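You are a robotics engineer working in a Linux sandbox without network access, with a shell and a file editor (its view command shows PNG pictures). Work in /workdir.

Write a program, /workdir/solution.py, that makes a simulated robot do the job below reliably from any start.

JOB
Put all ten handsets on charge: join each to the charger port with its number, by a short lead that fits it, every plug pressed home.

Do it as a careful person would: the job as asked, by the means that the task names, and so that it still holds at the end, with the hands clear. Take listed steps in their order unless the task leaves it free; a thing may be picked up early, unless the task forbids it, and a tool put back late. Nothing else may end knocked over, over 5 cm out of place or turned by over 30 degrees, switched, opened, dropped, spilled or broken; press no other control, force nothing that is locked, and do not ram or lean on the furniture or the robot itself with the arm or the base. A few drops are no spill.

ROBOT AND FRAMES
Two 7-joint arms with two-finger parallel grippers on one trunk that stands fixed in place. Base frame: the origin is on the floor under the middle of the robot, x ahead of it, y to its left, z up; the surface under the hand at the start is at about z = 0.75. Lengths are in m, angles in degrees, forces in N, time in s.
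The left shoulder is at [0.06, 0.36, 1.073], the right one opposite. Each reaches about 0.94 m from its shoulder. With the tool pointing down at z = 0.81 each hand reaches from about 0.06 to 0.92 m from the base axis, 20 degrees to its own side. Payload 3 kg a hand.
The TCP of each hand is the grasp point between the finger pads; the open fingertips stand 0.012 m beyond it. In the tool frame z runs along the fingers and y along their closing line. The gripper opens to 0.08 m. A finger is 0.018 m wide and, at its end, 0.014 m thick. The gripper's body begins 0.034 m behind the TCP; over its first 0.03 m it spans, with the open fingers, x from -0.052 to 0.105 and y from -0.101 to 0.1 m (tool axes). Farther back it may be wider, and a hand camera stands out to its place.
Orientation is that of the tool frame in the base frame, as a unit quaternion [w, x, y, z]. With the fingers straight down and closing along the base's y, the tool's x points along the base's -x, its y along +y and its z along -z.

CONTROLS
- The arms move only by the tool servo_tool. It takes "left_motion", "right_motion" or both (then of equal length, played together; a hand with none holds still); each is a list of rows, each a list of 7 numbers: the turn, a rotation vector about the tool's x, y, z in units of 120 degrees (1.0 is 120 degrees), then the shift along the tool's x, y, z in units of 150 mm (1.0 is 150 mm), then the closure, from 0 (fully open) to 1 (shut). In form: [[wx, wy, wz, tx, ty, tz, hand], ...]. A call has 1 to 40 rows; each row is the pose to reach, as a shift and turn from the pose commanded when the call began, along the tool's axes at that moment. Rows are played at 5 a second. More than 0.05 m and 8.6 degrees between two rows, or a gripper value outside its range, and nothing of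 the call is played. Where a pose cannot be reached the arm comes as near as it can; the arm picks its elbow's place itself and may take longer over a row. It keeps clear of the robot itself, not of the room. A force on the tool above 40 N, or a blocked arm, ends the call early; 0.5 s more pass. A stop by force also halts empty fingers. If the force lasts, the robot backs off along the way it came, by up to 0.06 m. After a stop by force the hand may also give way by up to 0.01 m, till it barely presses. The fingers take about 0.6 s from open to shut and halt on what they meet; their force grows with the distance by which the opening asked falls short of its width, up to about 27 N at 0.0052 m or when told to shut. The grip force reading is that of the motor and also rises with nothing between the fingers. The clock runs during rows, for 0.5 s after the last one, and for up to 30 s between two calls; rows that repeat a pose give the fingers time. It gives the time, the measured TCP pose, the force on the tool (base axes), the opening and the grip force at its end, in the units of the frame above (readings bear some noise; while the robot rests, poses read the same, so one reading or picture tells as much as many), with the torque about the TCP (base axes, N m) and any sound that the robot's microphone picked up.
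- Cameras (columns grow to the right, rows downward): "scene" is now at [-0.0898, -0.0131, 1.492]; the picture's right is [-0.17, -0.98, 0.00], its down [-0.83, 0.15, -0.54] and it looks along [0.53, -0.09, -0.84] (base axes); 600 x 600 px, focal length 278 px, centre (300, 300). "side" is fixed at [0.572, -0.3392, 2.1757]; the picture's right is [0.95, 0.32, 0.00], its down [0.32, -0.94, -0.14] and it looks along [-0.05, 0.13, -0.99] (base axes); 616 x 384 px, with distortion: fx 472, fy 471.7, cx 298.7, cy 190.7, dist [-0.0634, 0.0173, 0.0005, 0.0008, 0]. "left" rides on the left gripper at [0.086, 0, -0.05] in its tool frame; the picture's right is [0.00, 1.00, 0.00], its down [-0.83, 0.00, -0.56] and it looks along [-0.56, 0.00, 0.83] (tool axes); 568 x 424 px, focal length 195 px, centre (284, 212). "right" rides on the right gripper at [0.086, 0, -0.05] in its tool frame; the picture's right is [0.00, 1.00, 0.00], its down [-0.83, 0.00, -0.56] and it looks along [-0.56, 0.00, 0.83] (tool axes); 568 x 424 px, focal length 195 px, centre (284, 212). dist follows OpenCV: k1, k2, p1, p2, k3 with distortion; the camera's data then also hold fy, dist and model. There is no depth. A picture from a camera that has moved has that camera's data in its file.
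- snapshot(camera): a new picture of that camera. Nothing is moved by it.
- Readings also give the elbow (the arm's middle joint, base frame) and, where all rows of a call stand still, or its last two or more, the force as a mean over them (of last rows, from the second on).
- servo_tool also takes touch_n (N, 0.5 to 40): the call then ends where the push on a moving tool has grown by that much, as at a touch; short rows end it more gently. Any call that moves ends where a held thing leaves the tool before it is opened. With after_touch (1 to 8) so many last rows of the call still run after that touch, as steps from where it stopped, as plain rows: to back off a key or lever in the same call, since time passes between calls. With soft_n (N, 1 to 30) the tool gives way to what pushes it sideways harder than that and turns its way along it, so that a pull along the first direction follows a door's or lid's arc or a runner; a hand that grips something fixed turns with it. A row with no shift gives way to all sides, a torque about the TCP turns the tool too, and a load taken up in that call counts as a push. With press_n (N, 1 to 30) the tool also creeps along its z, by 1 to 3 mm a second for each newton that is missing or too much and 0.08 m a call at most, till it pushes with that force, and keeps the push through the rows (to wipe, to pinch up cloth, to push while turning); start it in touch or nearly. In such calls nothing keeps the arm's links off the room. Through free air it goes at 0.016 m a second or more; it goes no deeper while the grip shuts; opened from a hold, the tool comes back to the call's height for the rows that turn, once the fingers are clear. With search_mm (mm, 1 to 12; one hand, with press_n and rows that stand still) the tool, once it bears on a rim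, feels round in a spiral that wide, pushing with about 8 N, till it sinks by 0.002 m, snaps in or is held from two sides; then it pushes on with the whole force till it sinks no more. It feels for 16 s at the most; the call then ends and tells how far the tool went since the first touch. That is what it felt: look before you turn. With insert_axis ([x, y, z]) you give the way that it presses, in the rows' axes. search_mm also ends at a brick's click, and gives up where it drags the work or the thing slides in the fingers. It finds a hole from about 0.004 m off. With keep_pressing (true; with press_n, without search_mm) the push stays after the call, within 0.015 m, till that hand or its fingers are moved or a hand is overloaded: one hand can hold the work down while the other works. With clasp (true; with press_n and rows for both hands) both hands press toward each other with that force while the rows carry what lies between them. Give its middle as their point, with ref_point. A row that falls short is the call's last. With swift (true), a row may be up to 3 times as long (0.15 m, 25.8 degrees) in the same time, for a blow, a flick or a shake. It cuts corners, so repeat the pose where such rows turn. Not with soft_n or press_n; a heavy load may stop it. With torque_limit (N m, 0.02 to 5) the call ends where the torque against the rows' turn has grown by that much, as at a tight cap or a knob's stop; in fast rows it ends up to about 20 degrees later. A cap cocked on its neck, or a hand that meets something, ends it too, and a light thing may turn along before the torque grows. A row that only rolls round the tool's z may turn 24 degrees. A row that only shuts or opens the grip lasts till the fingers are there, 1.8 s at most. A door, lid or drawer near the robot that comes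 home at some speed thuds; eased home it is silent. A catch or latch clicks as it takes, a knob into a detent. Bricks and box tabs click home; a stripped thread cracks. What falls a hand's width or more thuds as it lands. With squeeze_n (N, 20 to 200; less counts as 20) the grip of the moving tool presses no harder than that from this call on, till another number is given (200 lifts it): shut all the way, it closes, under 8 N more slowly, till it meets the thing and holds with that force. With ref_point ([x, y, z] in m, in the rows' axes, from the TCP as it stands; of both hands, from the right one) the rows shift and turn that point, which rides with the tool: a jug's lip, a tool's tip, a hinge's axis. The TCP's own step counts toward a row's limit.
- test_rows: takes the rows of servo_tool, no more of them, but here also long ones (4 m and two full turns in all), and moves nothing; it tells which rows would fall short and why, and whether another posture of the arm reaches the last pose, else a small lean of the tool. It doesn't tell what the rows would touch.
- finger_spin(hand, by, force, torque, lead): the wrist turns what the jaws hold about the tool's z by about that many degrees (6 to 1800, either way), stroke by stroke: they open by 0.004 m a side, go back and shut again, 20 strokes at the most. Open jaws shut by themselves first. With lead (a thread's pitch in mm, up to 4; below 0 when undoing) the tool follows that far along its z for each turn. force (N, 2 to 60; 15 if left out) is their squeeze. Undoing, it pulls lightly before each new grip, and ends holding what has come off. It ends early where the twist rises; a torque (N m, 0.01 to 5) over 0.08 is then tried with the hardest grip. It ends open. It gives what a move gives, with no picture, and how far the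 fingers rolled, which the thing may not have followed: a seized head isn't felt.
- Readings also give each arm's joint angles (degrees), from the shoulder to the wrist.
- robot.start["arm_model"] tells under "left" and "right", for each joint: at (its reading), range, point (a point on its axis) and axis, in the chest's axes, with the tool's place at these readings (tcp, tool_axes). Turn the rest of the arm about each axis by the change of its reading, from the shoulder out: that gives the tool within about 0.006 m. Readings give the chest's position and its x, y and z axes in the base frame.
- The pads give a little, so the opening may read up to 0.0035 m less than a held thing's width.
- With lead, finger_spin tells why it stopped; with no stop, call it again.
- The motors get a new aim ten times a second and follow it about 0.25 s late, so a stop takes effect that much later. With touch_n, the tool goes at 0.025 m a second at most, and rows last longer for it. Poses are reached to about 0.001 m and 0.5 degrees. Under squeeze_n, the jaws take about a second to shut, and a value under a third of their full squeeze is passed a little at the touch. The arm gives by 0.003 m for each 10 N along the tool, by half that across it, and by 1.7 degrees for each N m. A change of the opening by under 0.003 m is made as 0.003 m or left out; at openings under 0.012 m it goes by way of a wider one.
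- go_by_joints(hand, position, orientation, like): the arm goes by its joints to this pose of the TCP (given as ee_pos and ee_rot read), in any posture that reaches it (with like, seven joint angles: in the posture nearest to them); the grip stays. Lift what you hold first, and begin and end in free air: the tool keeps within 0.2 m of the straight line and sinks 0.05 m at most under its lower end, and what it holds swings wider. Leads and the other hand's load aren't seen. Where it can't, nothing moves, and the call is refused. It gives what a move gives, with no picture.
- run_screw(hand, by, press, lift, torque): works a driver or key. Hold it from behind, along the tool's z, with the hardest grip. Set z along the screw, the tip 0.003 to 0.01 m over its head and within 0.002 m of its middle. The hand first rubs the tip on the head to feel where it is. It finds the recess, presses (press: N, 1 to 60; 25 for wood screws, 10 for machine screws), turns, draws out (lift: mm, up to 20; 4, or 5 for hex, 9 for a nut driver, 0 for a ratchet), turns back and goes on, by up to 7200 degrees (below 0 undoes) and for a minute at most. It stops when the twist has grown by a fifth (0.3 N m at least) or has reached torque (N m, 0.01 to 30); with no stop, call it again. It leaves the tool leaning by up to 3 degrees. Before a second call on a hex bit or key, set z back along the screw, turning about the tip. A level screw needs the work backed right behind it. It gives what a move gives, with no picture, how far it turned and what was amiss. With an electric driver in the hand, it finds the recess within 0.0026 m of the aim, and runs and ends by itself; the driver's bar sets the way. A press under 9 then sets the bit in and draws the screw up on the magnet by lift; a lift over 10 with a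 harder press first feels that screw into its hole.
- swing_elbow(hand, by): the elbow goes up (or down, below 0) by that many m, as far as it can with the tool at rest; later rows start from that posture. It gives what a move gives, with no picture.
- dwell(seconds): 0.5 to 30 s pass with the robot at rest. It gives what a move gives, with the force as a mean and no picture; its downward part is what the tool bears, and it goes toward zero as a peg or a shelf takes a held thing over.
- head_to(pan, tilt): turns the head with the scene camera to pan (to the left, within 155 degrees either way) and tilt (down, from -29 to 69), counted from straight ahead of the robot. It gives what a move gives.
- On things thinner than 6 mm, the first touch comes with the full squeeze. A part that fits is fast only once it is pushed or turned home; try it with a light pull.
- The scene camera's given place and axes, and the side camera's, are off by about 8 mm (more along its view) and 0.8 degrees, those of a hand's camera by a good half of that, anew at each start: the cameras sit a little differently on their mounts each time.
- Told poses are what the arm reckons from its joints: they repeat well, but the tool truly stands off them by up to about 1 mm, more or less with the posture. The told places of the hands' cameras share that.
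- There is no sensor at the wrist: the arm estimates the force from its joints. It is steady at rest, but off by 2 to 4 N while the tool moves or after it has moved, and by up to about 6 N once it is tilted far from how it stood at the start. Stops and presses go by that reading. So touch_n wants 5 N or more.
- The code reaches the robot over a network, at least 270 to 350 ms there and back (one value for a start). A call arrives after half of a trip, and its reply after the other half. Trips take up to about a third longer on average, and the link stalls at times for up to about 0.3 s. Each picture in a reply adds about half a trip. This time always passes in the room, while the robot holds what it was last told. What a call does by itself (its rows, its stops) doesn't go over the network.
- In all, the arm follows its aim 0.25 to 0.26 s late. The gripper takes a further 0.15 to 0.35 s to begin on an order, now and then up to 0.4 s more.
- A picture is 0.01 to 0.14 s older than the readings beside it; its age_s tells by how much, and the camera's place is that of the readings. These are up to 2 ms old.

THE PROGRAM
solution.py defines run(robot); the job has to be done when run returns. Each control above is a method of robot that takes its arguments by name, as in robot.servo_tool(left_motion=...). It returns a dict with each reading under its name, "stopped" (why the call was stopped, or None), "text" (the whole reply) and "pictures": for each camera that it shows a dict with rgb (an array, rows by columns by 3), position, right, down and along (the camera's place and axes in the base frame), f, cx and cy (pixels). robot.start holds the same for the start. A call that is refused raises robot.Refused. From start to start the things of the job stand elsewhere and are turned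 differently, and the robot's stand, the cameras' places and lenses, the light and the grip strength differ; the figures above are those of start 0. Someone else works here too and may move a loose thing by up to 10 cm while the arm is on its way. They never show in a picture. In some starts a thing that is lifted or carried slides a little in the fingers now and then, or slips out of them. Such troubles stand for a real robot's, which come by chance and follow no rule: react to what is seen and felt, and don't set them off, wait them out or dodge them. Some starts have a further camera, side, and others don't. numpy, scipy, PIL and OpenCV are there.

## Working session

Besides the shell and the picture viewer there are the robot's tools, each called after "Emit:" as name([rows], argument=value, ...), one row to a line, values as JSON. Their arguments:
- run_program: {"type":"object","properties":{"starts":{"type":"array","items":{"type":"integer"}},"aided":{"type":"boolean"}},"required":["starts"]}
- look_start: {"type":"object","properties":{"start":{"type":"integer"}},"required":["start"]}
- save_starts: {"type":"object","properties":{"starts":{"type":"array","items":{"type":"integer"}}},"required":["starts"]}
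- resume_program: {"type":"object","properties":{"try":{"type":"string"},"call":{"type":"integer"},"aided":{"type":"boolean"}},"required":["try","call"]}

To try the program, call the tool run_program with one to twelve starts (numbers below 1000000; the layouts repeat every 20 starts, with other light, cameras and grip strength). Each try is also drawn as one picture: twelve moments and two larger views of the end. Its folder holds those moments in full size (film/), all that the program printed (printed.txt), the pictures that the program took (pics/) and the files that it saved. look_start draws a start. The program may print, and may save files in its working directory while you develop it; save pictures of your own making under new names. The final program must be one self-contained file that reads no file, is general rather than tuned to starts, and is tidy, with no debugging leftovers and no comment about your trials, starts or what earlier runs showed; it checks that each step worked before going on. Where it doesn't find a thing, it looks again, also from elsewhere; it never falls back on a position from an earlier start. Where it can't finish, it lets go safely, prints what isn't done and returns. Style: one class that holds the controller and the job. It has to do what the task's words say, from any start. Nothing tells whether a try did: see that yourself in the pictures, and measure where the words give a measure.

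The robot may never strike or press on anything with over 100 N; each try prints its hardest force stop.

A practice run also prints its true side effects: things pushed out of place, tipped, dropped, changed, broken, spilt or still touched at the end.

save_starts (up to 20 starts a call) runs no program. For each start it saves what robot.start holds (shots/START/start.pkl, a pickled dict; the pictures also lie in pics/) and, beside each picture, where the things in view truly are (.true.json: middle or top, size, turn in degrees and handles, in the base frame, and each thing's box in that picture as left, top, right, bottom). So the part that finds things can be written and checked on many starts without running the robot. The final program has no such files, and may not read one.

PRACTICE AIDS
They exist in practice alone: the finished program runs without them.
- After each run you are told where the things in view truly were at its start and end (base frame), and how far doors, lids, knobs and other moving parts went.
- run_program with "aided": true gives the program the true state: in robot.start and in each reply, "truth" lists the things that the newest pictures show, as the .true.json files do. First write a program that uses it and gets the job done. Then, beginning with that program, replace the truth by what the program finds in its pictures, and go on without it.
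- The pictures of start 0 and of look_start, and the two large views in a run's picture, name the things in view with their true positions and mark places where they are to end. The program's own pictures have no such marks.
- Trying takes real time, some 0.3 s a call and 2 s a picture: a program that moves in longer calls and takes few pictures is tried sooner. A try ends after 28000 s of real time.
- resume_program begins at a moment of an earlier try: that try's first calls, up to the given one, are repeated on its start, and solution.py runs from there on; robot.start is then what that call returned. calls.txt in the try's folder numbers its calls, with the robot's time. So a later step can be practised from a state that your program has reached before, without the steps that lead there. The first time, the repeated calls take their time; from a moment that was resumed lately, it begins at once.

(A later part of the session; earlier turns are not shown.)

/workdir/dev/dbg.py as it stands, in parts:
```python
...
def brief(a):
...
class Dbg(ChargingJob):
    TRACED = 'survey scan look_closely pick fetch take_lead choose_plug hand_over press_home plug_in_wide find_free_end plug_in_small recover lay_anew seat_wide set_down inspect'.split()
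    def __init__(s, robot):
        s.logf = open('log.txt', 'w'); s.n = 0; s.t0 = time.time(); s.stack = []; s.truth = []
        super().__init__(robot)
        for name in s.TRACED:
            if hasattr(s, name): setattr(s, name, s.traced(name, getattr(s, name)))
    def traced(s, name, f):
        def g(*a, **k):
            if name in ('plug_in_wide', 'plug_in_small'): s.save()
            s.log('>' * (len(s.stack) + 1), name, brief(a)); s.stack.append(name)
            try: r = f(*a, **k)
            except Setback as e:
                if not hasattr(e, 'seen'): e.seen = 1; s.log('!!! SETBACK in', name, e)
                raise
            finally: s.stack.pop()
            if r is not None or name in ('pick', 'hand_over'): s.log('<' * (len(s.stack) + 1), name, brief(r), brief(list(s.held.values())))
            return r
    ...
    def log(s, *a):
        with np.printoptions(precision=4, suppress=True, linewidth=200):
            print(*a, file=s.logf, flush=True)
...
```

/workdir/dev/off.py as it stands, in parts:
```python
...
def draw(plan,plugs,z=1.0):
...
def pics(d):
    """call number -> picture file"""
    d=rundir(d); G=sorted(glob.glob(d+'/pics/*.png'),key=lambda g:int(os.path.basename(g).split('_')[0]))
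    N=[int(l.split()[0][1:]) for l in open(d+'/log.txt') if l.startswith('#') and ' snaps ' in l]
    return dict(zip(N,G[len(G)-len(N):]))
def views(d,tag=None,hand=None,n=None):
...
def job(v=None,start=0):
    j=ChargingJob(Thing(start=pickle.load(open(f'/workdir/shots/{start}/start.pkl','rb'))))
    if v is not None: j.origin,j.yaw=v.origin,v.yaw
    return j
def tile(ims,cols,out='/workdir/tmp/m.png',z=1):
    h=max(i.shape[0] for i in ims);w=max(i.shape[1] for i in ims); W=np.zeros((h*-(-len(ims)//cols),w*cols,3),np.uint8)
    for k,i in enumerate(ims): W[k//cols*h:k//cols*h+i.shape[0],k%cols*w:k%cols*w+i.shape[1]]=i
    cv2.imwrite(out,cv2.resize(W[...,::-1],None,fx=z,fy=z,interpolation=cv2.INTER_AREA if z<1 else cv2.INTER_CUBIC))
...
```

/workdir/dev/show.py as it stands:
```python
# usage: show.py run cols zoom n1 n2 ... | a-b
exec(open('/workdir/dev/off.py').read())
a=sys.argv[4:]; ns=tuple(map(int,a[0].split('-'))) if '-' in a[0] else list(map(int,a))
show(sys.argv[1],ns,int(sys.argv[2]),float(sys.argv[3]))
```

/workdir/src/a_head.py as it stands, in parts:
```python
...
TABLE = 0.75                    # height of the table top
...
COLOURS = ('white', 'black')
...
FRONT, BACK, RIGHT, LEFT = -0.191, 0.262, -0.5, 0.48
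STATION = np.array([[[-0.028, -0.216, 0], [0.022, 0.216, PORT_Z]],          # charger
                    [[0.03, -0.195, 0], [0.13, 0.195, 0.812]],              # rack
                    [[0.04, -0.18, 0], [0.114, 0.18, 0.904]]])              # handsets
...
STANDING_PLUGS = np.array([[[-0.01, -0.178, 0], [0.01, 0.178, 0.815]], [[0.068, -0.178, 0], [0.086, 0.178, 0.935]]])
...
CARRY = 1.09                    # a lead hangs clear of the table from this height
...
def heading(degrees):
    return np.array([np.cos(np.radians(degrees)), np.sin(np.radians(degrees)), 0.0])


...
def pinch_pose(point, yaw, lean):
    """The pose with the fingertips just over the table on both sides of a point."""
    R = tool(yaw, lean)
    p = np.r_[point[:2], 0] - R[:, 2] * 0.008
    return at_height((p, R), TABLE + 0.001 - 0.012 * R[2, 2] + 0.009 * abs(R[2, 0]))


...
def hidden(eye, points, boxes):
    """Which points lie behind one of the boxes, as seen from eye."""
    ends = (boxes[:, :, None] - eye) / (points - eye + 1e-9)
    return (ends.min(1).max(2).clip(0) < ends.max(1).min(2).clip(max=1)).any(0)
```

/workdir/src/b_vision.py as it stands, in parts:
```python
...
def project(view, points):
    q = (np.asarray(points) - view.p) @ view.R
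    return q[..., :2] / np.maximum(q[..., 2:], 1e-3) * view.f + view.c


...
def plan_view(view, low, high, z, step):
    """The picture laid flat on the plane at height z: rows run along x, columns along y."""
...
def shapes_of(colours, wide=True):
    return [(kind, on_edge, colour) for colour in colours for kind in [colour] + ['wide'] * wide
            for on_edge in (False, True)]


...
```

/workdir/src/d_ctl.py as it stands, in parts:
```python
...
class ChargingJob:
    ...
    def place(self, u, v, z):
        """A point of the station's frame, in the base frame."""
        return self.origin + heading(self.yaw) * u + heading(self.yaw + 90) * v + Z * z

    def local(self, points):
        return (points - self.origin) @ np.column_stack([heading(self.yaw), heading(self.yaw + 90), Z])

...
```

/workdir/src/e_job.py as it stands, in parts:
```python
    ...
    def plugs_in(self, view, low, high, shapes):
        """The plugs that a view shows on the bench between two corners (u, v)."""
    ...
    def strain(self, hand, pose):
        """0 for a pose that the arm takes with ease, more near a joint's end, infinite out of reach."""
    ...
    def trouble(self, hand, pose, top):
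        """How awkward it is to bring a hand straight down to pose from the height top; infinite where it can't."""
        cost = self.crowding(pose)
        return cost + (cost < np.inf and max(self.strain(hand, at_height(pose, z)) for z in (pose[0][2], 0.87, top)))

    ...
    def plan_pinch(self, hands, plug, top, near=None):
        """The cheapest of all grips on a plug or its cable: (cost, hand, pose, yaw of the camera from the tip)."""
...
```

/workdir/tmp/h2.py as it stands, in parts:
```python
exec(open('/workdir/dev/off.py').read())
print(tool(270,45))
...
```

```bash
cd /workdir; cat > dev/lg.sh <<'E'
#!/bin/bash
# short log: dev/lg.sh rundir  (events only)
python3 - "$@" <<'P'
import sys,re
n=0;w=int(sys.argv[2]) if len(sys.argv)>2 else 130;out=[]
for l in open(f'/workdir/runs/{sys.argv[1]}/log.txt'):
    l=l.rstrip()
    if l.startswith('#'):
        n=int(l.split()[0][1:])
        if 'press=' in l:
            m=re.search(r'p=\[[^,]*, [^,]*, ([^\]]*)\]',l); out[-1]+=' [z%s %s]'%(m.group(1),'snap' if 'snap' in l else 'NO')
        elif 'STOP' in l or 'heard' in l: out.append('   #%d %s'%(n,re.sub(r' q=\[[^\]]*\]','',l.split('|',1)[-1])[:w]))
        continue
    l=l.replace(' [None None]','')
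    if re.match(r'>+ (plug_in_wide|plug_in_small|fetch|pick|lay_anew|set_down|restage|drag)|!|< VERDICT',l):
        l=re.sub(r'^>+ ','',l).replace('plug_in_','').replace('SETBACK in ','')
        out.append('%d %s'%(n,l[:w]))
    elif re.match(r'<+ (pick|hand_over)',l): out[-1]+=' w'+re.findall(r' w ([\d.]+)',l)[0][3:]
print('\n'.join(out))
P
E
dev/lg.sh 018_start0
```

```text
24 wide [<slot 9>]
34 fetch [<b wide 0.86 (0.3488,-0.4003) 87 c45>]
47 pick [right <b wide 0.90 (0.3521,-0.1333) 258 c45> 1.090] w152 w074 [z0.8001 snap]
68 small [<slot 9>]
70 pick [left <b black edge 0.84 (0.3836,-0.1636) 109 c30> 0.900] w071 w071 [z0.8965 snap]
91 < VERDICT 9w:790/1 9r:883/0
91 wide [<slot 10>]
93 pick [right <w wide 0.80 (0.3340,0.1413) 254 c45> 1.090] w152 w074 [z0.8023 NO] [z0.8 snap]
114 small [<slot 10>]
116 pick [left <w white 0.81 (0.3958,-0.1240) 88 c43> 0.900]
121 !!! pick the plug does not lie squarely in the fingers
126 small [<slot 10>]
128 pick [left <w white 0.81 (0.3954,-0.1237) 87 c43> 0.900]
133 !!! pick the plug does not lie squarely in the fingers
138 small [<slot 10>]
140 pick [left <w white 0.84 (0.3945,-0.1236) 87 c43> 0.900]
145 !!! pick the plug does not lie squarely in the fingers
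150 small [<slot 10>]
152 pick [left <w white 0.81 (0.3935,-0.1232) 87 c43> 0.900]
157 !!! pick the plug does not lie squarely in the fingers
163 < VERDICT 9w:790/0 9r:883/0 10w:790/0
163 wide [<slot 7>]
173 pick [right <b wide 0.83 (0.5057,-0.4161) 97 c45> 1.090] w149 w074 [z0.8029 snap]
197 small [<slot 7>]
199 pick [left <b black 0.85 (0.3609,-0.0587) 92 c45> 0.900] w102 w102 [z0.897 snap]
219 < VERDICT 9w:790/0 9r:883/0 10w:790/0
219 wide [<slot 8>]
227 fetch [<w wide 0.89 (0.3784,-0.3099) 111 c45>]
244 pick [right <w wide 0.82 (0.4127,0.1967) 294 c45> 1.090] w152 w074 [z0.8001 snap]
264 small [<slot 8>]
266 pick [left <w white 0.83 (0.3891,-0.0432) 90 c44> 0.900] w118 w121 [z0.9269 snap]
287 < VERDICT 9w:790/1 9r:883/0 10w:790/0
287 wide [<slot 5>]
289 fetch [<b wide 0.83 (0.5782,0.2084) 263 c45>]
304 pick [right <b wide 0.88 (0.3528,-0.0526) 270 c45> 1.090] w152 w074 [z0.8005 snap]
324 small [<slot 5>]
326 pick [left <b black 0.80 (0.3832,0.0778) 91 c42> 0.900]
   #330  p=[0.3826, 0.0783, 0.7701] w=0.0322 F=[4.8, -1.6, 1.2] STOP  7 (left hand): the force on the tool changed by as much as was asked
330 !!! pick stopped in row 7 (left hand): the force on the tool changed by as much as was asked; the commanded pose now lies on the r
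335 small [<slot 5>]
337 pick [left <b black 0.77 (0.3827,0.0778) 92 c42> 0.900]
   #341  p=[0.3817, 0.0782, 0.77] w=0.0322 F=[0.9, -0.8, 1.1] STOP  6 (left hand): the force on the tool changed by as much as was asked; 
341 !!! pick stopped in row 6 (left hand): the force on the tool changed by as much as was asked; the commanded pose now lies on the r
346 small [<slot 5>]
348 pick [left <b black 0.79 (0.3827,0.0780) 92 c42> 0.900]
   #352  p=[0.3819, 0.0784, 0.7703] w=0.0325 F=[2.0, -1.2, 0.5] STOP  7 (left hand): the force on the tool changed by as much as was asked
352 !!! pick stopped in row 7 (left hand): the force on the tool changed by as much as was asked; the commanded pose now lies on the r
357 small [<slot 5>]
359 pick [left <b black edge 0.79 (0.3822,0.0773) 92 c42> 0.900]
   #363  p=[0.3825, 0.0793, 0.77] w=0.0325 F=[2.6, -2.8, -0.9] STOP  6 (left hand): the force on the tool changed by as much as was asked;
363 !!! pick stopped in row 6 (left hand): the force on the tool changed by as much as was asked; the commanded pose now lies on the r
369 < VERDICT 9w:790/1 9r:883/0 10w:790/0
370 < VERDICT 9w:790/1 9r:883/0 10w:790/0
```

```bash
cd /workdir; grep -E "^#(119|120|121|131|132|133|328|329|330|340|341) " runs/018_start0/log.txt | cut -c1-220; dev/lg.sh 018_start2 100 | grep -v "VERDICT\|^[0-9]* wide\|^[0-9]* small"; python3 dev/show.py 018_start0 3 1 116 118 163 286 328 369
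```

```text
#119 t=319.9 r=408 servo left_=4 | p=[0.3954, -0.1247, 0.7834] w=0.0325 F=[2.1, -0.8, 1.7] q=[12, 46, 44, 114, -50, 41, -6] 
#120 t=322.2 r=409 servo touch=14 left_=7 | p=[0.3946, -0.1248, 0.7627] w=0.0325 F=[0.6, -3.1, -0.2] q=[13, 49, 42, 113, -52, 40, -5] 
#121 t=323.6 r=411 servo left_=1 | p=[0.3953, -0.125, 0.7626] w=0.0124 F=[0.8, -1.6, 0.7] q=[13, 49, 42, 113, -52, 40, -5] 
#131 t=348.3 r=427 servo left_=4 | p=[0.3935, -0.1255, 0.7836] w=0.0322 F=[1.8, -2.1, -0.2] q=[15, 44, 40, 114, -46, 38, -8] 
#132 t=350.6 r=428 servo touch=14 left_=7 | p=[0.3942, -0.1238, 0.7629] w=0.0322 F=[0.9, -2.8, -0.3] q=[17, 46, 38, 114, -48, 37, -8] 
#133 t=352.1 r=429 servo left_=1 | p=[0.3943, -0.1238, 0.763] w=0.0124 F=[1.0, -2.6, -0.4] q=[17, 46, 38, 114, -48, 37, -8] 
#328 t=871.2 r=1007 snaps camer=left 
#329 t=873.9 r=1010 servo left_=4 | p=[0.3815, 0.0782, 0.782] w=0.0325 F=[2.3, -3.8, 1.9] q=[5, 22, 28, 147, -38, 17, 4] 
#330 t=876.4 r=1012 servo touch=14 left_=7 | p=[0.3826, 0.0783, 0.7701] w=0.0322 F=[4.8, -1.6, 1.2] q=[7, 24, 26, 146, -41, 16, 6] STOP  7 (left hand): the force on the tool changed by as much as was asked; the commanded
#340 t=898.9 r=1031 servo left_=4 | p=[0.3817, 0.0785, 0.7828] w=0.0322 F=[2.5, -2.5, -2.0] q=[8, 21, 26, 148, -35, 16, 2] 
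#341 t=901.0 r=1033 servo touch=14 left_=7 | p=[0.3817, 0.0782, 0.77] w=0.0322 F=[0.9, -0.8, 1.1] q=[10, 24, 23, 147, -38, 15, 4] STOP  6 (left hand): the force on the tool changed by as much as was asked; the commanded 
34 fetch [<b wide 0.80 (0.3145,-0.4047) 88 c45>]
47 pick [right <b wide 0.88 (0.3500,-0.1316) 256 c45> 1.090] w148 w072 [z0.8021 snap]
70 pick [left <b black edge 0.85 (0.3768,-0.1619) 111 c31> 0.900] w068 w072 [z0.8951 snap]
93 pick [right <w wide 0.90 (0.3322,0.0601) 281 c22> 1.090] w148 w072 [z0.8024 snap]
115 pick [left <w white 0.81 (0.3892,-0.1285) 85 c44> 0.900] w106 w110 [z0.9264 snap]
146 fetch [<b wide 0.87 (0.5099,-0.4006) 85 c33>]
   #152  p=[0.5087, -0.4139, 0.7696] w=0.0319 F=[-0.4, 1.0, 1.1] STOP  7 (right hand): the force on the tool
152 !!! fetch stopped in row 7 (right hand): the force on the tool changed by as much as was asked; the 
161 fetch [<b wide 0.88 (0.5098,-0.4003) 85 c45>]
174 pick [right <b wide 0.89 (0.3459,-0.0530) 245 c45> 1.090] w152 w072 [z0.8031 snap]
197 pick [left <b black edge 0.87 (0.3806,-0.0846) 109 c31> 0.900] w068 w072 [z0.8955 snap]
224 pick [right <w wide 0.85 (0.3699,0.1135) 306 c18> 1.090] w148 w072 [z0.8045 snap]
249 pick [left <w white 0.81 (0.3718,-0.1004) 96 c40> 0.900] w106 w110 [z0.9257 snap]
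278 fetch [<b wide 0.87 (0.6557,0.0650) 284 c45>]
280 !!! look_closely the plug is not where it was seen
291 fetch [<b wide 0.86 (0.6557,0.0654) 284 c45>]
293 !!! look_closely the plug is not where it was seen
304 fetch [<b wide 0.87 (0.6560,0.0647) 284 c45>]
306 !!! look_closely the plug is not where it was seen
317 fetch [<b wide 0.87 (0.6560,0.0647) 284 c45>]
319 !!! look_closely the plug is not where it was seen
335 pick [right <w wide 0.91 (0.4095,-0.3870) 128 c45> 1.090] w152 w072 [z0.8029 snap]
358 pick [left <w white edge 0.83 (0.3706,-0.0470) 111 c31> 0.900] w057 w057 [z0.9284 snap]
382 fetch [<b wide 0.86 (0.6560,0.0654) 284 c45>]
384 !!! look_closely the plug is not where it was seen
395 fetch [<b wide 0.86 (0.6557,0.0654) 284 c45>]
397 !!! look_closely the plug is not where it was seen
408 fetch [<b wide 0.87 (0.6560,0.0651) 284 c45>]
410 !!! look_closely the plug is not where it was seen
421 fetch [<b wide 0.87 (0.6557,0.0653) 284 c45>]
423 !!! look_closely the plug is not where it was seenTraceback (most recent call last):
  File "/workdir/dev/show.py", line 4, in <module>
    show(sys.argv[1],ns,int(sys.argv[2]),float(sys.argv[3]))
    ~~~~^^^^^^^^^^^^^^^^^^^^^^^^^^^^^^^^^^^^^^^^^^^^^^^^^^^^
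  File "<string>", line 43, in show
KeyError: 286
```

```bash
cd /workdir; python3 - <<'P'
exec(open('/workdir/dev/off.py').read())
ims=[]
for r,ns in (('018_start0',[326,328,369]),('018_start2',[150,148,280,278,276,268,330])):
    P=pics(r); print(r,[k for k in P if min(ns)-5<k<max(ns)+5])
    for n in ns:
        if n in P and len(ims)<6:
            im=cv2.imread(P[n])[...,::-1].copy(); cv2.putText(im,f'{r} {n}',(4,16),0,0.55,(255,255,0),2); ims.append(im)
tile(ims,3)
P
```

```text
018_start0 [326, 328, 337, 339, 348, 350, 359, 361, 369, 370]
018_start2 [146, 150, 159, 161, 163, 174, 176, 191, 197, 199, 213, 218, 220, 224, 228, 243, 249, 251, 265, 270, 272, 274, 278, 280, 287, 291, 293, 300, 304, 306, 313, 317, 319, 325, 327, 331]
```

View /workdir/tmp/m.png

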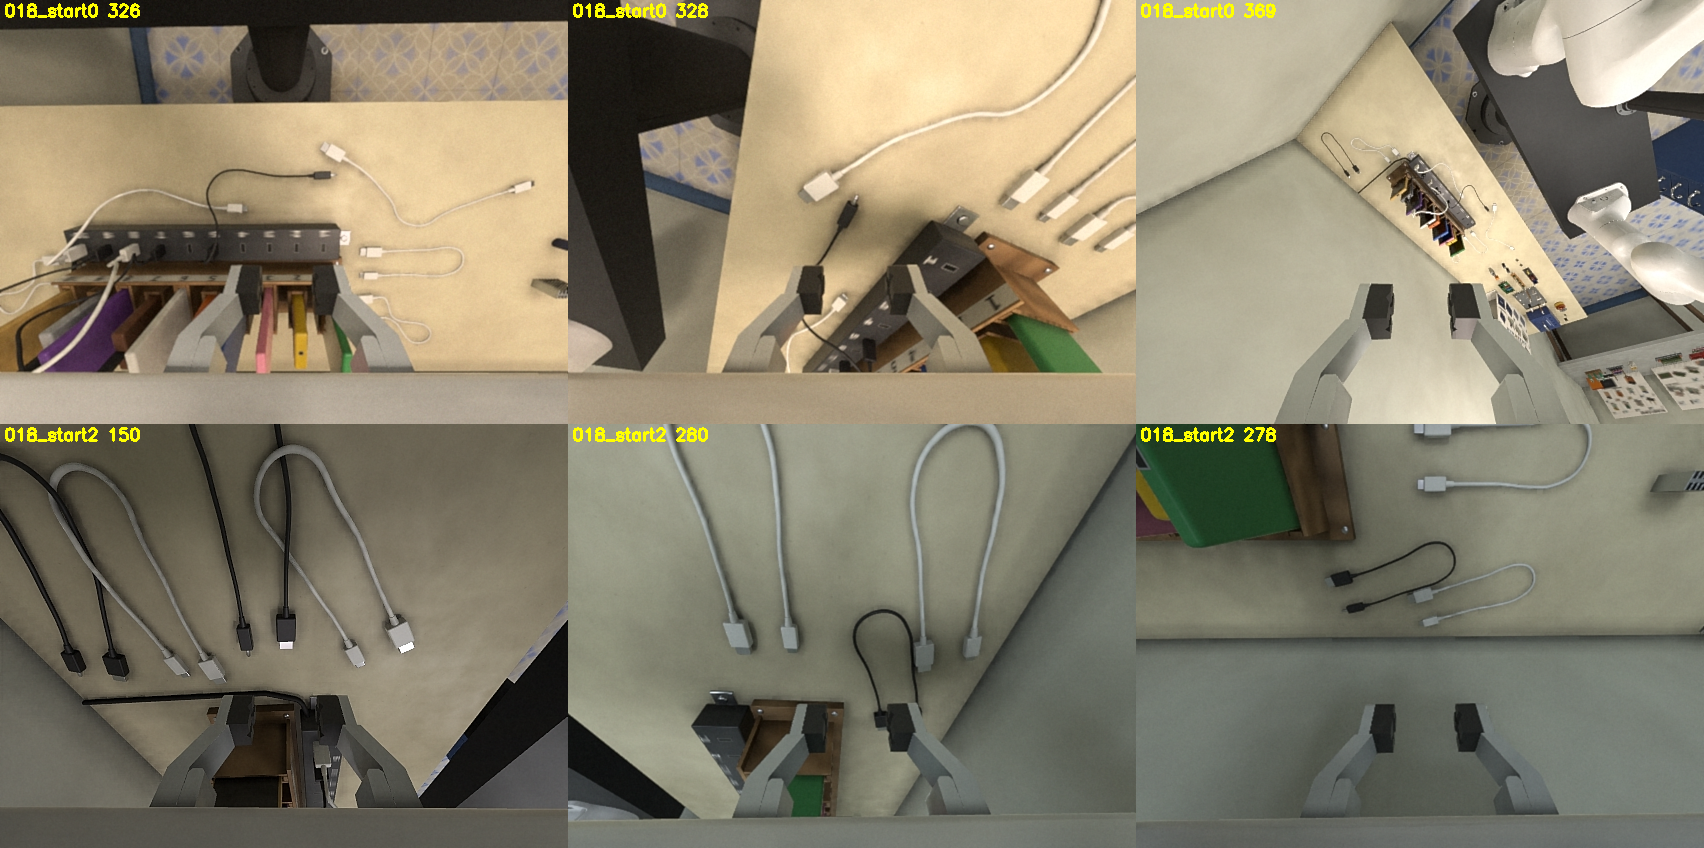

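```bash
cd /workdir; dev/lg.sh 018_start3 110 | grep -v "^[0-9]* small" | cut -c1-150 | tail -n +10; python3 - <<'P'
exec(open('/workdir/dev/off.py').read())
for r,s in (('018_start3',3),('018_start7',7)):
    v=views(r,'look_closely')[0]; j=job(v,s)
    P=j.plugs_in(v,(FRONT,RIGHT),(0.1,-0.1),shapes_of(['black']))
    P=[p for p in P if p.kind=='wide'][:1]; print(brief(P), brief(v.tool))
    c,h,pose,side=j.plan_pinch(['right'],P[0],CARRY,v.tool); print(c,h,brief(pose),side)
    lean=np.degrees(np.arcsin(-pose[1][2,0]))
    for y in (-0.08,0,0.08):
      for yaw in (265,245,290):
        point=j.place(-0.13,0,0)*X+Y*y; end=pinch_pose(point,yaw+side,lean); start=j.place(-0.1,j.local(point)[1]+0.2,CARRY-0.03),end[1]
        print(y,yaw,round(lean),j.trouble('right',pinch_pose(point+heading(yaw)*0.03,yaw,0),CARRY),j.trouble(h,end,0.9),j.strain(h,start))
P
```

```text
67 wide [<slot 9>]
71 fetch [<b wide 0.87 (0.3120,-0.3491) 119 c45>]
75 !!! fetch there is no place to lay the lead
81 < VERDICT
81 wide [<slot 10>]
83 pick [right <w wide 0.80 (0.3168,-0.0066) 238 c25> 1.090] w152 w075 [z0.8009 snap]
105 pick [left <w white 0.88 (0.3414,-0.1516) 88 c44> 0.900] w115 w118 [z0.9275 snap]
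126 < VERDICT 10w:790/2 10n:914/0
126 wide [<slot 7>]
130 fetch [<b wide 0.88 (0.3120,-0.3488) 119 c45>]
146 pick [right <b wide 0.79 (0.3023,-0.0880) 261 c29> 1.090] w152 w075 [z0.8002 snap]
169 pick [left <b black 0.82 (0.3331,-0.1307) 68 c33> 0.900] w103
176 !!! small the left hand fell short of its aim
177 set_down [left <slot 7>]
185 pick [left <b black 0.81 (0.3147,-0.0911) 86 c33> 0.900] w123 w125 [z0.9006 snap]
206 < VERDICT 7w:790/0 7r:884/1 10w:790/2 10n:914/0
206 wide [<slot 8>]
208 pick [right <w wide 0.73 (0.3653,0.1181) 272 c0> 1.090] w152 w075 [z0.8004 snap]
230 pick [left <w white 0.87 (0.3398,-0.0943) 87 c44> 0.900] w120 w123 [z0.9292 NO] [z0.9285 NO] [z0.928 NO] [z0.9242 snap]
   #255  p=[0.504, -0.2423, 0.9148] w=0.0262 F=[-2.2, 1.0, -0.4] STOP  3 (right hand): the force on the tool passed it
255 !!! small stopped in row 3 (right hand): the force on the tool passed its limit at 40 N (the readings are from
261 < VERDICT 7w:790/2 7r:884/0 10w:790/2 10n:914/0
261 wide [<slot 5>]
273 fetch [<b wide 0.82 (0.4573,-0.4141) 73 c45>]
286 pick [right <b wide 0.81 (0.3007,0.0647) 262 c12> 1.090] w152 w075 [z0.8016 snap]
308 pick [left <b black 0.86 (0.3066,0.0126) 95 c42> 0.900] w103 w103 [z0.8976 snap]
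329 < VERDICT 7w:790/3 7r:884/0 10w:790/2 10n:914/0
329 wide [<slot 6>]
339 fetch [<w wide 0.88 (0.3607,-0.4182) 98 c45>]
351 pick [right <w wide 0.81 (0.3042,0.0310) 282 c25> 1.090]
356 !!! pick the plug does not lie squarely in the fingers
361 wide [<slot 6>]
363 pick [right <w wide 0.80 (0.3040,0.0313) 282 c25> 1.090] w163 w075 [z0.8033 snap]
385 pick [left <w white 0.88 (0.2896,-0.0190) 96 c42> 0.900] w110 w112 [z0.9277 snap]
406 < VERDICT 7w:790/3 7r:884/0 10w:790/3 10n:914/1
406 wide [<slot 2>]
414 fetch [<b wide 0.89 (0.6059,0.0103) 289 c45>]
419 !!! fetch the fingers shut on nothing
424 wide [<slot 2>]
430 fetch [<b wide 0.89 (0.6047,0.0098) 290 c45>]
   #434  p=[0.5778, 0.0859, 0.7723] w=0.0318 F=[-2.3, 1.8, 3.5] STOP  7 (left hand): the force on the tool changed by 
434 !!! fetch stopped in row 7 (left hand): the force on the tool changed by as much as was asked; the commanded p
439 wide [<slot 2>]
445 fetch [<b wide 0.89 (0.6046,0.0096) 290 c45>]
   #449  p=[0.578, 0.0861, 0.772] w=0.0318 F=[0.4, 1.9, 2.4] STOP  7 (left hand): the force on the tool changed by as 
449 !!! fetch stopped in row 7 (left hand): the force on the tool changed by as much as was asked; the commanded p
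454 wide [<slot 2>]
460 fetch [<b wide 0.89 (0.6046,0.0096) 290 c45>]
   #464  p=[0.5789, 0.0858, 0.7721] w=0.0318 F=[-1.4, 1.5, 0.9] STOP  7 (left hand): the force on the tool changed by 
464 !!! fetch stopped in row 7 (left hand): the force on the tool changed by as much as was asked; the commanded p
470 < VERDICT 7w:790/3 7r:884/0 10w:790/3 10n:914/1
471 < VERDICT 7w:790/3 10w:790/3 10n:914/1
[<b wide 0.88 (0.3111,-0.3486) 119 c15>] [[ 0.3189 -0.3605  0.839 ] R(yaw 119 z [ 0.  0. -1.])]
7.583334511743154 right [[ 0.3205 -0.3604  0.7658] R(yaw 159 z [-0.44  0.17 -0.88])] 0
-0.08 265 -28 1.2447505998717088 inf 0.0
-0.08 245 -28 inf inf 0.0
-0.08 290 -28 1.065004966192938 0.23916298594868698 0.0
0 265 -28 0.3494021052568871 inf 0.0
0 245 -28 0.22618083737978162 inf 0.0
0 290 -28 0.34999999999999926 0.2179013387591992 0.0
0.08 265 -28 0.3439874131849624 0.0 inf
0.08 245 -28 0.22262665181404656 0.7123860603870974 inf
0.08 290 -28 0.34999999999999926 0.0 0.0
[<b wide 0.82 (0.3056,-0.4002) 57 c19>] [[ 0.2989 -0.4136  0.8439] R(yaw 59 z [-0.14 -0.22 -0.97])]
10.221770681715258 right [[ 0.3027 -0.4092  0.7658] R(yaw -162 z [-0.45 -0.14 -0.88])] 180
-0.08 265 -28 1.248712320848236 inf inf
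-0.08 245 -28 inf inf 0.0
-0.08 290 -28 1.0690071057712338 inf 0.0
0 265 -28 0.3497851076950961 inf inf
0 245 -28 0.23092564935077683 inf 0.0
0 290 -28 0.34999999999999926 inf 0.2472904975410927
0.08 265 -28 0.34598060634862504 inf inf
0.08 245 -28 0.23085768475622317 0.7382957869036415 0.0
0.08 290 -28 0.34999999999999926 0.8196435011352317 inf
```

```bash
cd /workdir; grep -E "^#(17[3-6]|24[5-9]|25[0-5]|41[5-9]|43[2-4]) " runs/018_start3/log.txt | cut -c1-330; python3 - <<'P'
exec(open('/workdir/dev/off.py').read())
ims=[]
for r,ns in (('018_start3',[416,432,169,245,261,406]),):
    P=pics(r)
    for n in ns:
        n=min(P,key=lambda k:abs(k-n))
        im=cv2.imread(P[n])[...,::-1].copy(); cv2.putText(im,f'{r} {n}',(4,16),0,0.55,(255,255,0),2); ims.append(im)
tile(ims,3)
P
```

```text
#173 t=474.8 r=516 servo touch=14 left_=7 | p=[0.3319, -0.1282, 0.7624] w=0.0325 F=[-1.4, 0.5, 3.0] q=[-81, -42, 145, 120, 45, 32, -79] 
#174 t=476.3 r=517 servo left_=1 | p=[0.3316, -0.1283, 0.7626] w=0.0103 F=[-1.7, 0.4, 2.2] q=[-81, -42, 145, 120, 45, 32, -79] 
#175 t=481.3 r=523 servo left_=15 | p=[0.3365, -0.1336, 0.8769] w=0.0103 F=[-1.7, 0.3, 2.2] q=[-40, -58, 112, 129, 164, 19, -107]  left hand out of reach, approached as far as the arm can: row 15 (row 15: the arm would meet the robot's body; short by 0.005 m and 6.0 degrees)
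#176 t=482.4 r=524 servo left_=1 | p=[0.3365, -0.1337, 0.8769] w=0.0103 F=[-1.7, 0.2, 2.2] q=[-40, -58, 112, 129, 164, 19, -107]  left hand out of reach, approached as far as the arm can: row 1 (row 1: the arm would meet the robot's body; short by 0.006 m and 6.0 degrees)
#245 t=654.3 r=702 servo right=12 | p=[0.5086, -0.2489, 0.9577] w=0.0120 F=[-1.0, 0.3, -0.7] q=[1, -5, 13, 143, 2, 42, -78] 
#246 t=654.3 r=703 snaps camer=right 
#247 t=656.4 r=705 servo right=4 | p=[0.5085, -0.2487, 0.9351] w=0.0120 F=[-1.0, 1.3, -0.1] q=[1, -2, 14, 144, 0, 38, -76] 
#248 t=674.0 r=740 servo right=10 press=16 searc=5 | p=[0.5077, -0.2524, 0.9292] w=0.0112 F=[1.9, 8.0, 4.8] q=[1, -2, 13, 144, 1, 37, -77]  the right : [-0.0016, -0.0042, -0.0038]
#249 t=675.2 r=742 servo right=2 | p=[0.5062, -0.2514, 0.931] w=0.0112 F=[-0.7, -0.2, -2.8] q=[1, -2, 13, 144, 0, 38, -76] 
#250 t=692.7 r=778 servo right=10 press=16 searc=5 | p=[0.5066, -0.255, 0.9285] w=0.0112 F=[8.3, 9.9, 4.4] q=[1, -2, 13, 145, 0, 37, -77]  the right : [-0.0008, -0.0036, -0.0022]
#251 t=694.0 r=780 servo right=2 | p=[0.5054, -0.2525, 0.93] w=0.0112 F=[-0.6, 1.2, -2.1] q=[1, -2, 13, 144, 0, 38, -76] 
#252 t=711.4 r=819 servo right=10 press=16 searc=5 | p=[0.5058, -0.2503, 0.928] w=0.0115 F=[5.5, -0.7, 6.3] q=[1, -2, 13, 144, 0, 37, -76]  the right : [-0.0011, 0.0018, -0.0014]
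#253 t=714.4 r=825 servo right=10 press=24 soft_=5 | p=[0.5072, -0.2498, 0.9242] w=0.0115 F=[4.2, -2.6, 23.6] q=[1, -1, 13, 144, -1, 36, -75]  heard: snap
#254 t=716.2 r=828 servo right=1 | p=[0.5073, -0.2496, 0.9236] w=0.0262 F=[-1.0, 0.7, 0.3] q=[1, -1, 13, 144, -1, 36, -75] 
#255 t=717.5 r=831 servo right=10 | p=[0.504, -0.2423, 0.9148] w=0.0262 F=[-2.2, 1.0, -0.4] q=[2, 0, 13, 144, -1, 36, -74] STOP  3 (right hand): the force on the tool passed its limit at 40 N (the readings are from after the stop)
#415 t=1142.3 r=1379 servo left_=12 | p=[0.5903, 0.1611, 0.8386] w=0.0320 F=[1.0, -0.1, 0.0] q=[-6, 27, 25, 123, -21, 34, 34] 
#416 t=1142.3 r=1380 snaps camer=left 
#417 t=1148.3 r=1384 servo left_=15 | p=[0.5836, 0.0729, 0.7844] w=0.0320 F=[-1.2, -1.1, 1.1] q=[-5, 40, 32, 122, 27, 15, 84] 
#418 t=1150.4 r=1385 servo touch=14 left_=6 | p=[0.5831, 0.0743, 0.7663] w=0.0320 F=[-1.3, -0.1, 1.7] q=[-5, 42, 32, 121, 27, 13, 83] 
#419 t=1151.8 r=1386 servo left_=1 | p=[0.583, 0.0743, 0.7663] w=0.0008 F=[-1.2, -0.1, 1.7] q=[-5, 42, 32, 121, 27, 13, 83] 
#432 t=1184.7 r=1409 snaps camer=left 
#433 t=1190.9 r=1413 servo left_=15 | p=[0.5773, 0.0863, 0.785] w=0.0318 F=[0.1, 0.1, 1.6] q=[-21, 46, 43, 120, -37, 25, -48] 
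#434 t=1193.3 r=1415 servo touch=14 left_=7 | p=[0.5778, 0.0859, 0.7723] w=0.0318 F=[-2.3, 1.8, 3.5] q=[-19, 47, 42, 119, -37, 24, -48] STOP  7 (left hand): the force on the tool changed by as much as was asked; the commanded pose now lies on the row's line, as far along as the tool got
```

View /workdir/tmp/m.png

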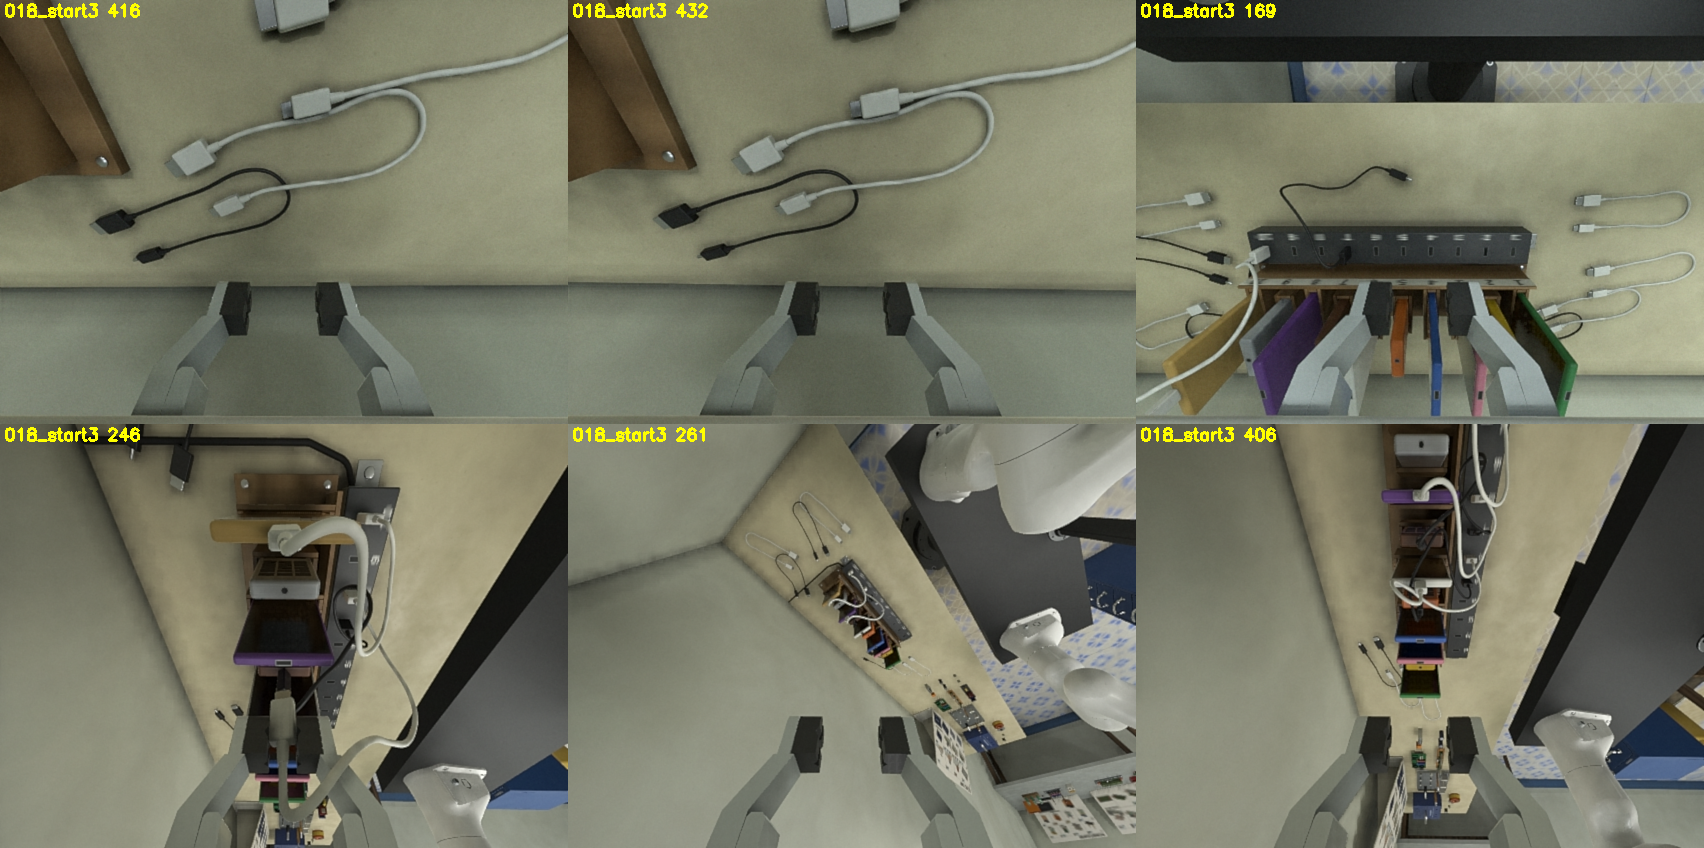

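```bash
cd /workdir; grep -E "^#(15[6-9]|16[0-9]|17[0-3]) " runs/018_start3/log.txt | sed -E 's/ F=\[[^]]*\]//; s/ r=[0-9]*//' | cut -c1-150; grep -h -A1 "left the tool" runs/01[45]*/log.txt | cut -c1-110 | head -8; cat > tmp/v1.py <<'P'
exec(open('/workdir/dev/off.py').read())
import collections
R=collections.defaultdict(list); bad=[]
for r in sys.argv[1:]:
    for v in views(r,'scan find_free_end'):
        j=job(v); T=[t for t in v.truth if 'plug' in t['name'] and t['centre'][2]<0.76]
        e=j.local(v.p)
        T=[t for t in T if np.linalg.norm(np.array(t['centre'][:2])-v.p[:2])<0.26]
        if not T: continue
        key=(r,v.hand,round(e[0],2),round(e[1],1),len(T))
        if key in R: continue
        R[key]=1
        P=j.plugs_in(v,e[:2]-0.27,e[:2]+0.27,shapes_of(COLOURS))
        for t in T:
            c=np.array(t['centre']); px=project(v,c)
            if not(5<px[0]<563 and 5<px[1]<v.clear[:,100].sum()-8) or hidden(e,j.local(c)[None],np.vstack([STATION,STANDING_PLUGS]))[0]: continue
            kind='wide' if 'wide' in t['name'] else 'white' if 'narrow' in t['name'] else 'black'
            col='white' if 'white' in t['name'] else 'black'
            m=[p for p in P if np.linalg.norm(p.middle[:2]-c[:2])<0.01]
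            d=np.linalg.norm(c[:2]-v.p[:2])
            res='miss' if not m else 'ok' if m[0].kind==kind else 'kind'
            R[col,kind,d>0.15].append(res)
            if res!='ok' and len(bad)<24:
                pl=plan_view(v,c[:2]-0.04,c[:2]+0.04,TABLE+0.004,0.001); im=draw(pl,m,3); cv2.putText(im,f'{r[-2:]} {v.n} {kind} {d:.2f}',(2,12),0,0.45,(255,255,0),1); bad.append(im)
for k in sorted(k for k in R if len(k)==3): print(k,collections.Counter(R[k]))
if bad: tile(bad,6)
P
python3 tmp/v1.py 018_start0 018_start2 018_start3 018_start7
```

```text
#156 t=428.3 servo left_=1 | p=[0.3343, 0.0179, 1.0763] w=0.0075 q=[47, -22, -11, 148, 55, 58, -184] 
#157 t=429.7 servo right=1 | p=[0.331, -0.0066, 1.0649] w=0.0323 q=[31, -28, 16, 155, 72, 38, -97] 
#158 t=431.8 servo right=6 | p=[0.3311, -0.068, 1.1697] w=0.0323 q=[24, -45, 9, 153, 54, 57, -84] 
#159 t=434.3 go_by hand=right | p=[0.3598, -0.4004, 1.4007] w=0.0323 q=[-5, -34, -2, 101, -1, 113, -57] 
#160 t=439.6 servo left_=22 | p=[0.3386, -0.0404, 1.0572] w=0.0075 q=[9, -22, 47, 141, 13, 41, 18] 
#161 t=441.3 servo left_=4 | p=[0.3388, -0.0502, 1.0531] w=0.0075 q=[-3, -25, 61, 139, 8, 43, 52] 
#162 t=445.2 servo left_=15 | p=[0.4266, -0.2118, 0.8233] w=0.0075 q=[-84, -48, 141, 104, 20, 29, 52] 
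#163 t=445.2 snaps camer=left 
#164 t=447.0 servo left_=2 | p=[0.4293, -0.2103, 0.8153] w=0.0075 q=[-84, -49, 141, 104, 21, 28, 52] 
#165 t=455.1 servo left_=10 press=16 searc=5 | p=[0.4285, -0.2099, 0.8002] w=0.0075 q=[-84, -51, 142, 104, 23, 26, 51] STOP  10 (left hand): sank the 
#166 t=456.4 servo left_=1 | p=[0.4285, -0.2098, 0.8001] w=0.0265 q=[-84, -51, 142, 104, 23, 26, 51] 
#167 t=459.1 servo left_=9 | p=[0.381, -0.2077, 0.9313] w=0.0265 q=[-69, -36, 129, 112, 15, 36, 56] 
#168 t=462.4 servo left_=12 | p=[0.3758, -0.1105, 0.9545] w=0.0265 q=[-84, -26, 130, 110, 36, 72, 30] 
#169 t=462.4 snaps camer=left 
#170 t=469.4 servo left_=23 | p=[0.3337, -0.129, 0.8372] w=0.0325 q=[-82, -30, 144, 123, 30, 36, -71] 
#171 t=469.4 snaps camer=left 
#172 t=472.5 servo left_=4 | p=[0.3318, -0.1292, 0.7838] w=0.0325 q=[-82, -38, 146, 122, 41, 32, -77] 
#173 t=474.8 servo touch=14 left_=7 | p=[0.3319, -0.1282, 0.7624] w=0.0325 q=[-81, -42, 145, 120, 45, 32, -79] 
#63 t=162.4 r=129 servo right=27 | p=[0.2977, -0.1134, 0.7751] w=0.0000 F=[-1.3, -1.0, 0.7] q=[19, 15, 16, 161
!!! SETBACK in set_down stopped in row 25 (right hand): the held thing left the tool; the commanded pose is no
#64 t=163.8 r=130 servo right=1 | p=[0.2979, -0.1132, 0.7751] w=0.0241 F=[-1.5, -1.0, 0.8] q=[19, 15, 16, 161,
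--
#41 t=86.9 r=74 servo left_=34 | p=[0.2928, -0.4394, 0.9617] w=0.0000 F=[0.4, -0.3, 1.9] q=[55, 50, 26, 73, -1
!!! SETBACK in fetch stopped in row 9 (left hand): the held thing left the tool; the commanded pose is now the
> recover [<slot 9>]
--
('black', 'black', np.False_) Counter({'ok': 11, 'kind': 3})
('black', 'black', np.True_) Counter({'ok': 5})
('black', 'wide', np.False_) Counter({'ok': 14})
('black', 'wide', np.True_) Counter({'ok': 3})
('white', 'white', np.False_) Counter({'ok': 19})
('white', 'white', np.True_) Counter({'ok': 9})
('white', 'wide', np.False_) Counter({'ok': 15})
('white', 'wide', np.True_) Counter({'kind': 5, 'ok': 5})
```

View /workdir/tmp/m.png

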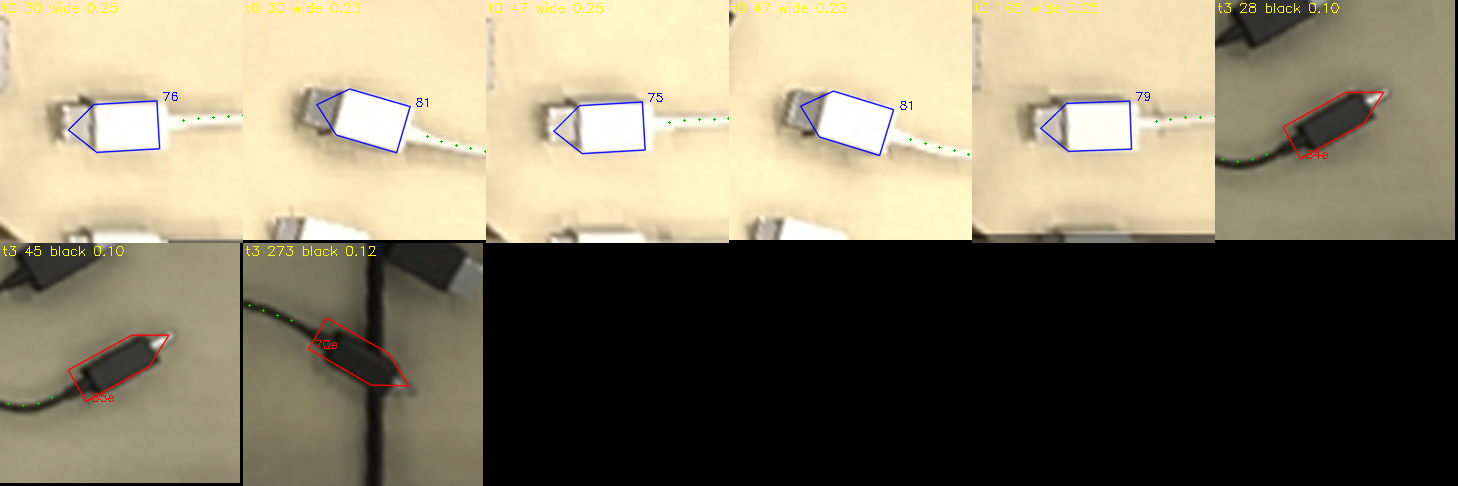

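```bash
cd /workdir; for r in 018_start0 018_start2 018_start3 018_start7; do echo $r; grep -E "searc=" runs/$r/log.txt | sed -E 's/^(#[0-9]+).*(left|right)[_=]+10.*q=(\[[^]]*\]).*/\1 \2 \3/' | tr '\n' ';' | sed 's/, /,/g'; echo; grep -c "out of reach" runs/$r/log.txt; done; grep -h "out of reach" runs/018_*/log.txt | sed -E 's/ F=\[[^]]*\]//; s/ r=[0-9]*//; s/out of reach, approached as far as the arm can//' | cut -c1-260 | head -30
```

```text
018_start0
#66 left [35,52,27,88,-60,44,96];#88 right [3,10,11,135,-3,35,17];#111 left [39,58,28,76,-54,50,89];#195 left [17,50,41,102,-73,46,101];#216 right [21,13,1,131,-1,36,23];#262 left [32,48,28,96,-62,42,97];#284 right [12,8,6,132,-1,40,-71];#322 left [14,39,33,116,-71,35,101];
0
018_start2
#66 left [35,53,28,87,-58,45,93];#88 right [3,10,11,135,-3,35,17];#111 left [39,58,28,77,-54,50,89];#133 right [4,5,6,136,-1,38,-80];#193 left [-91,-48,144,108,19,21,48];#215 right [21,14,1,130,0,37,23];#245 left [25,51,36,94,-64,47,95];#267 right [11,8,7,132,-1,40,-72];#354 left [-91,-44,143,115,20,17,45];#376 right [33,12,-7,126,2,42,24];
0
018_start3
#101 left [45,63,31,69,-59,55,95];#123 right [-7,-3,12,146,0,36,-86];#165 left [-84,-51,142,104,23,26,51];#203 right [0,4,18,143,-2,33,20];#226 left [33,54,35,90,-66,51,101];#248 right [1,-2,13,144,1,37,-77];#250 right [1,-2,13,145,0,37,-77];#252 right [1,-2,13,144,0,37,-76];#304 left [15,44,42,113,-77,43,109];#326 right [21,8,6,137,-2,35,28];#381 left [22,46,38,106,-70,44,105];#403 right [13,2,10,140,-1,38,-67];
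2
018_start7
#105 left [45,63,31,69,-59,56,95];#127 right [-7,-3,12,146,0,36,-84];
0
#175 t=481.3 servo left_=15 | p=[0.3365, -0.1336, 0.8769] w=0.0103 q=[-40, -58, 112, 129, 164, 19, -107]  left hand : row 15 (row 15: the arm would meet the robot's body; short by 0.005 m and 6.0 degrees)
#176 t=482.4 servo left_=1 | p=[0.3365, -0.1337, 0.8769] w=0.0103 q=[-40, -58, 112, 129, 164, 19, -107]  left hand : row 1 (row 1: the arm would meet the robot's body; short by 0.006 m and 6.0 degrees)
```

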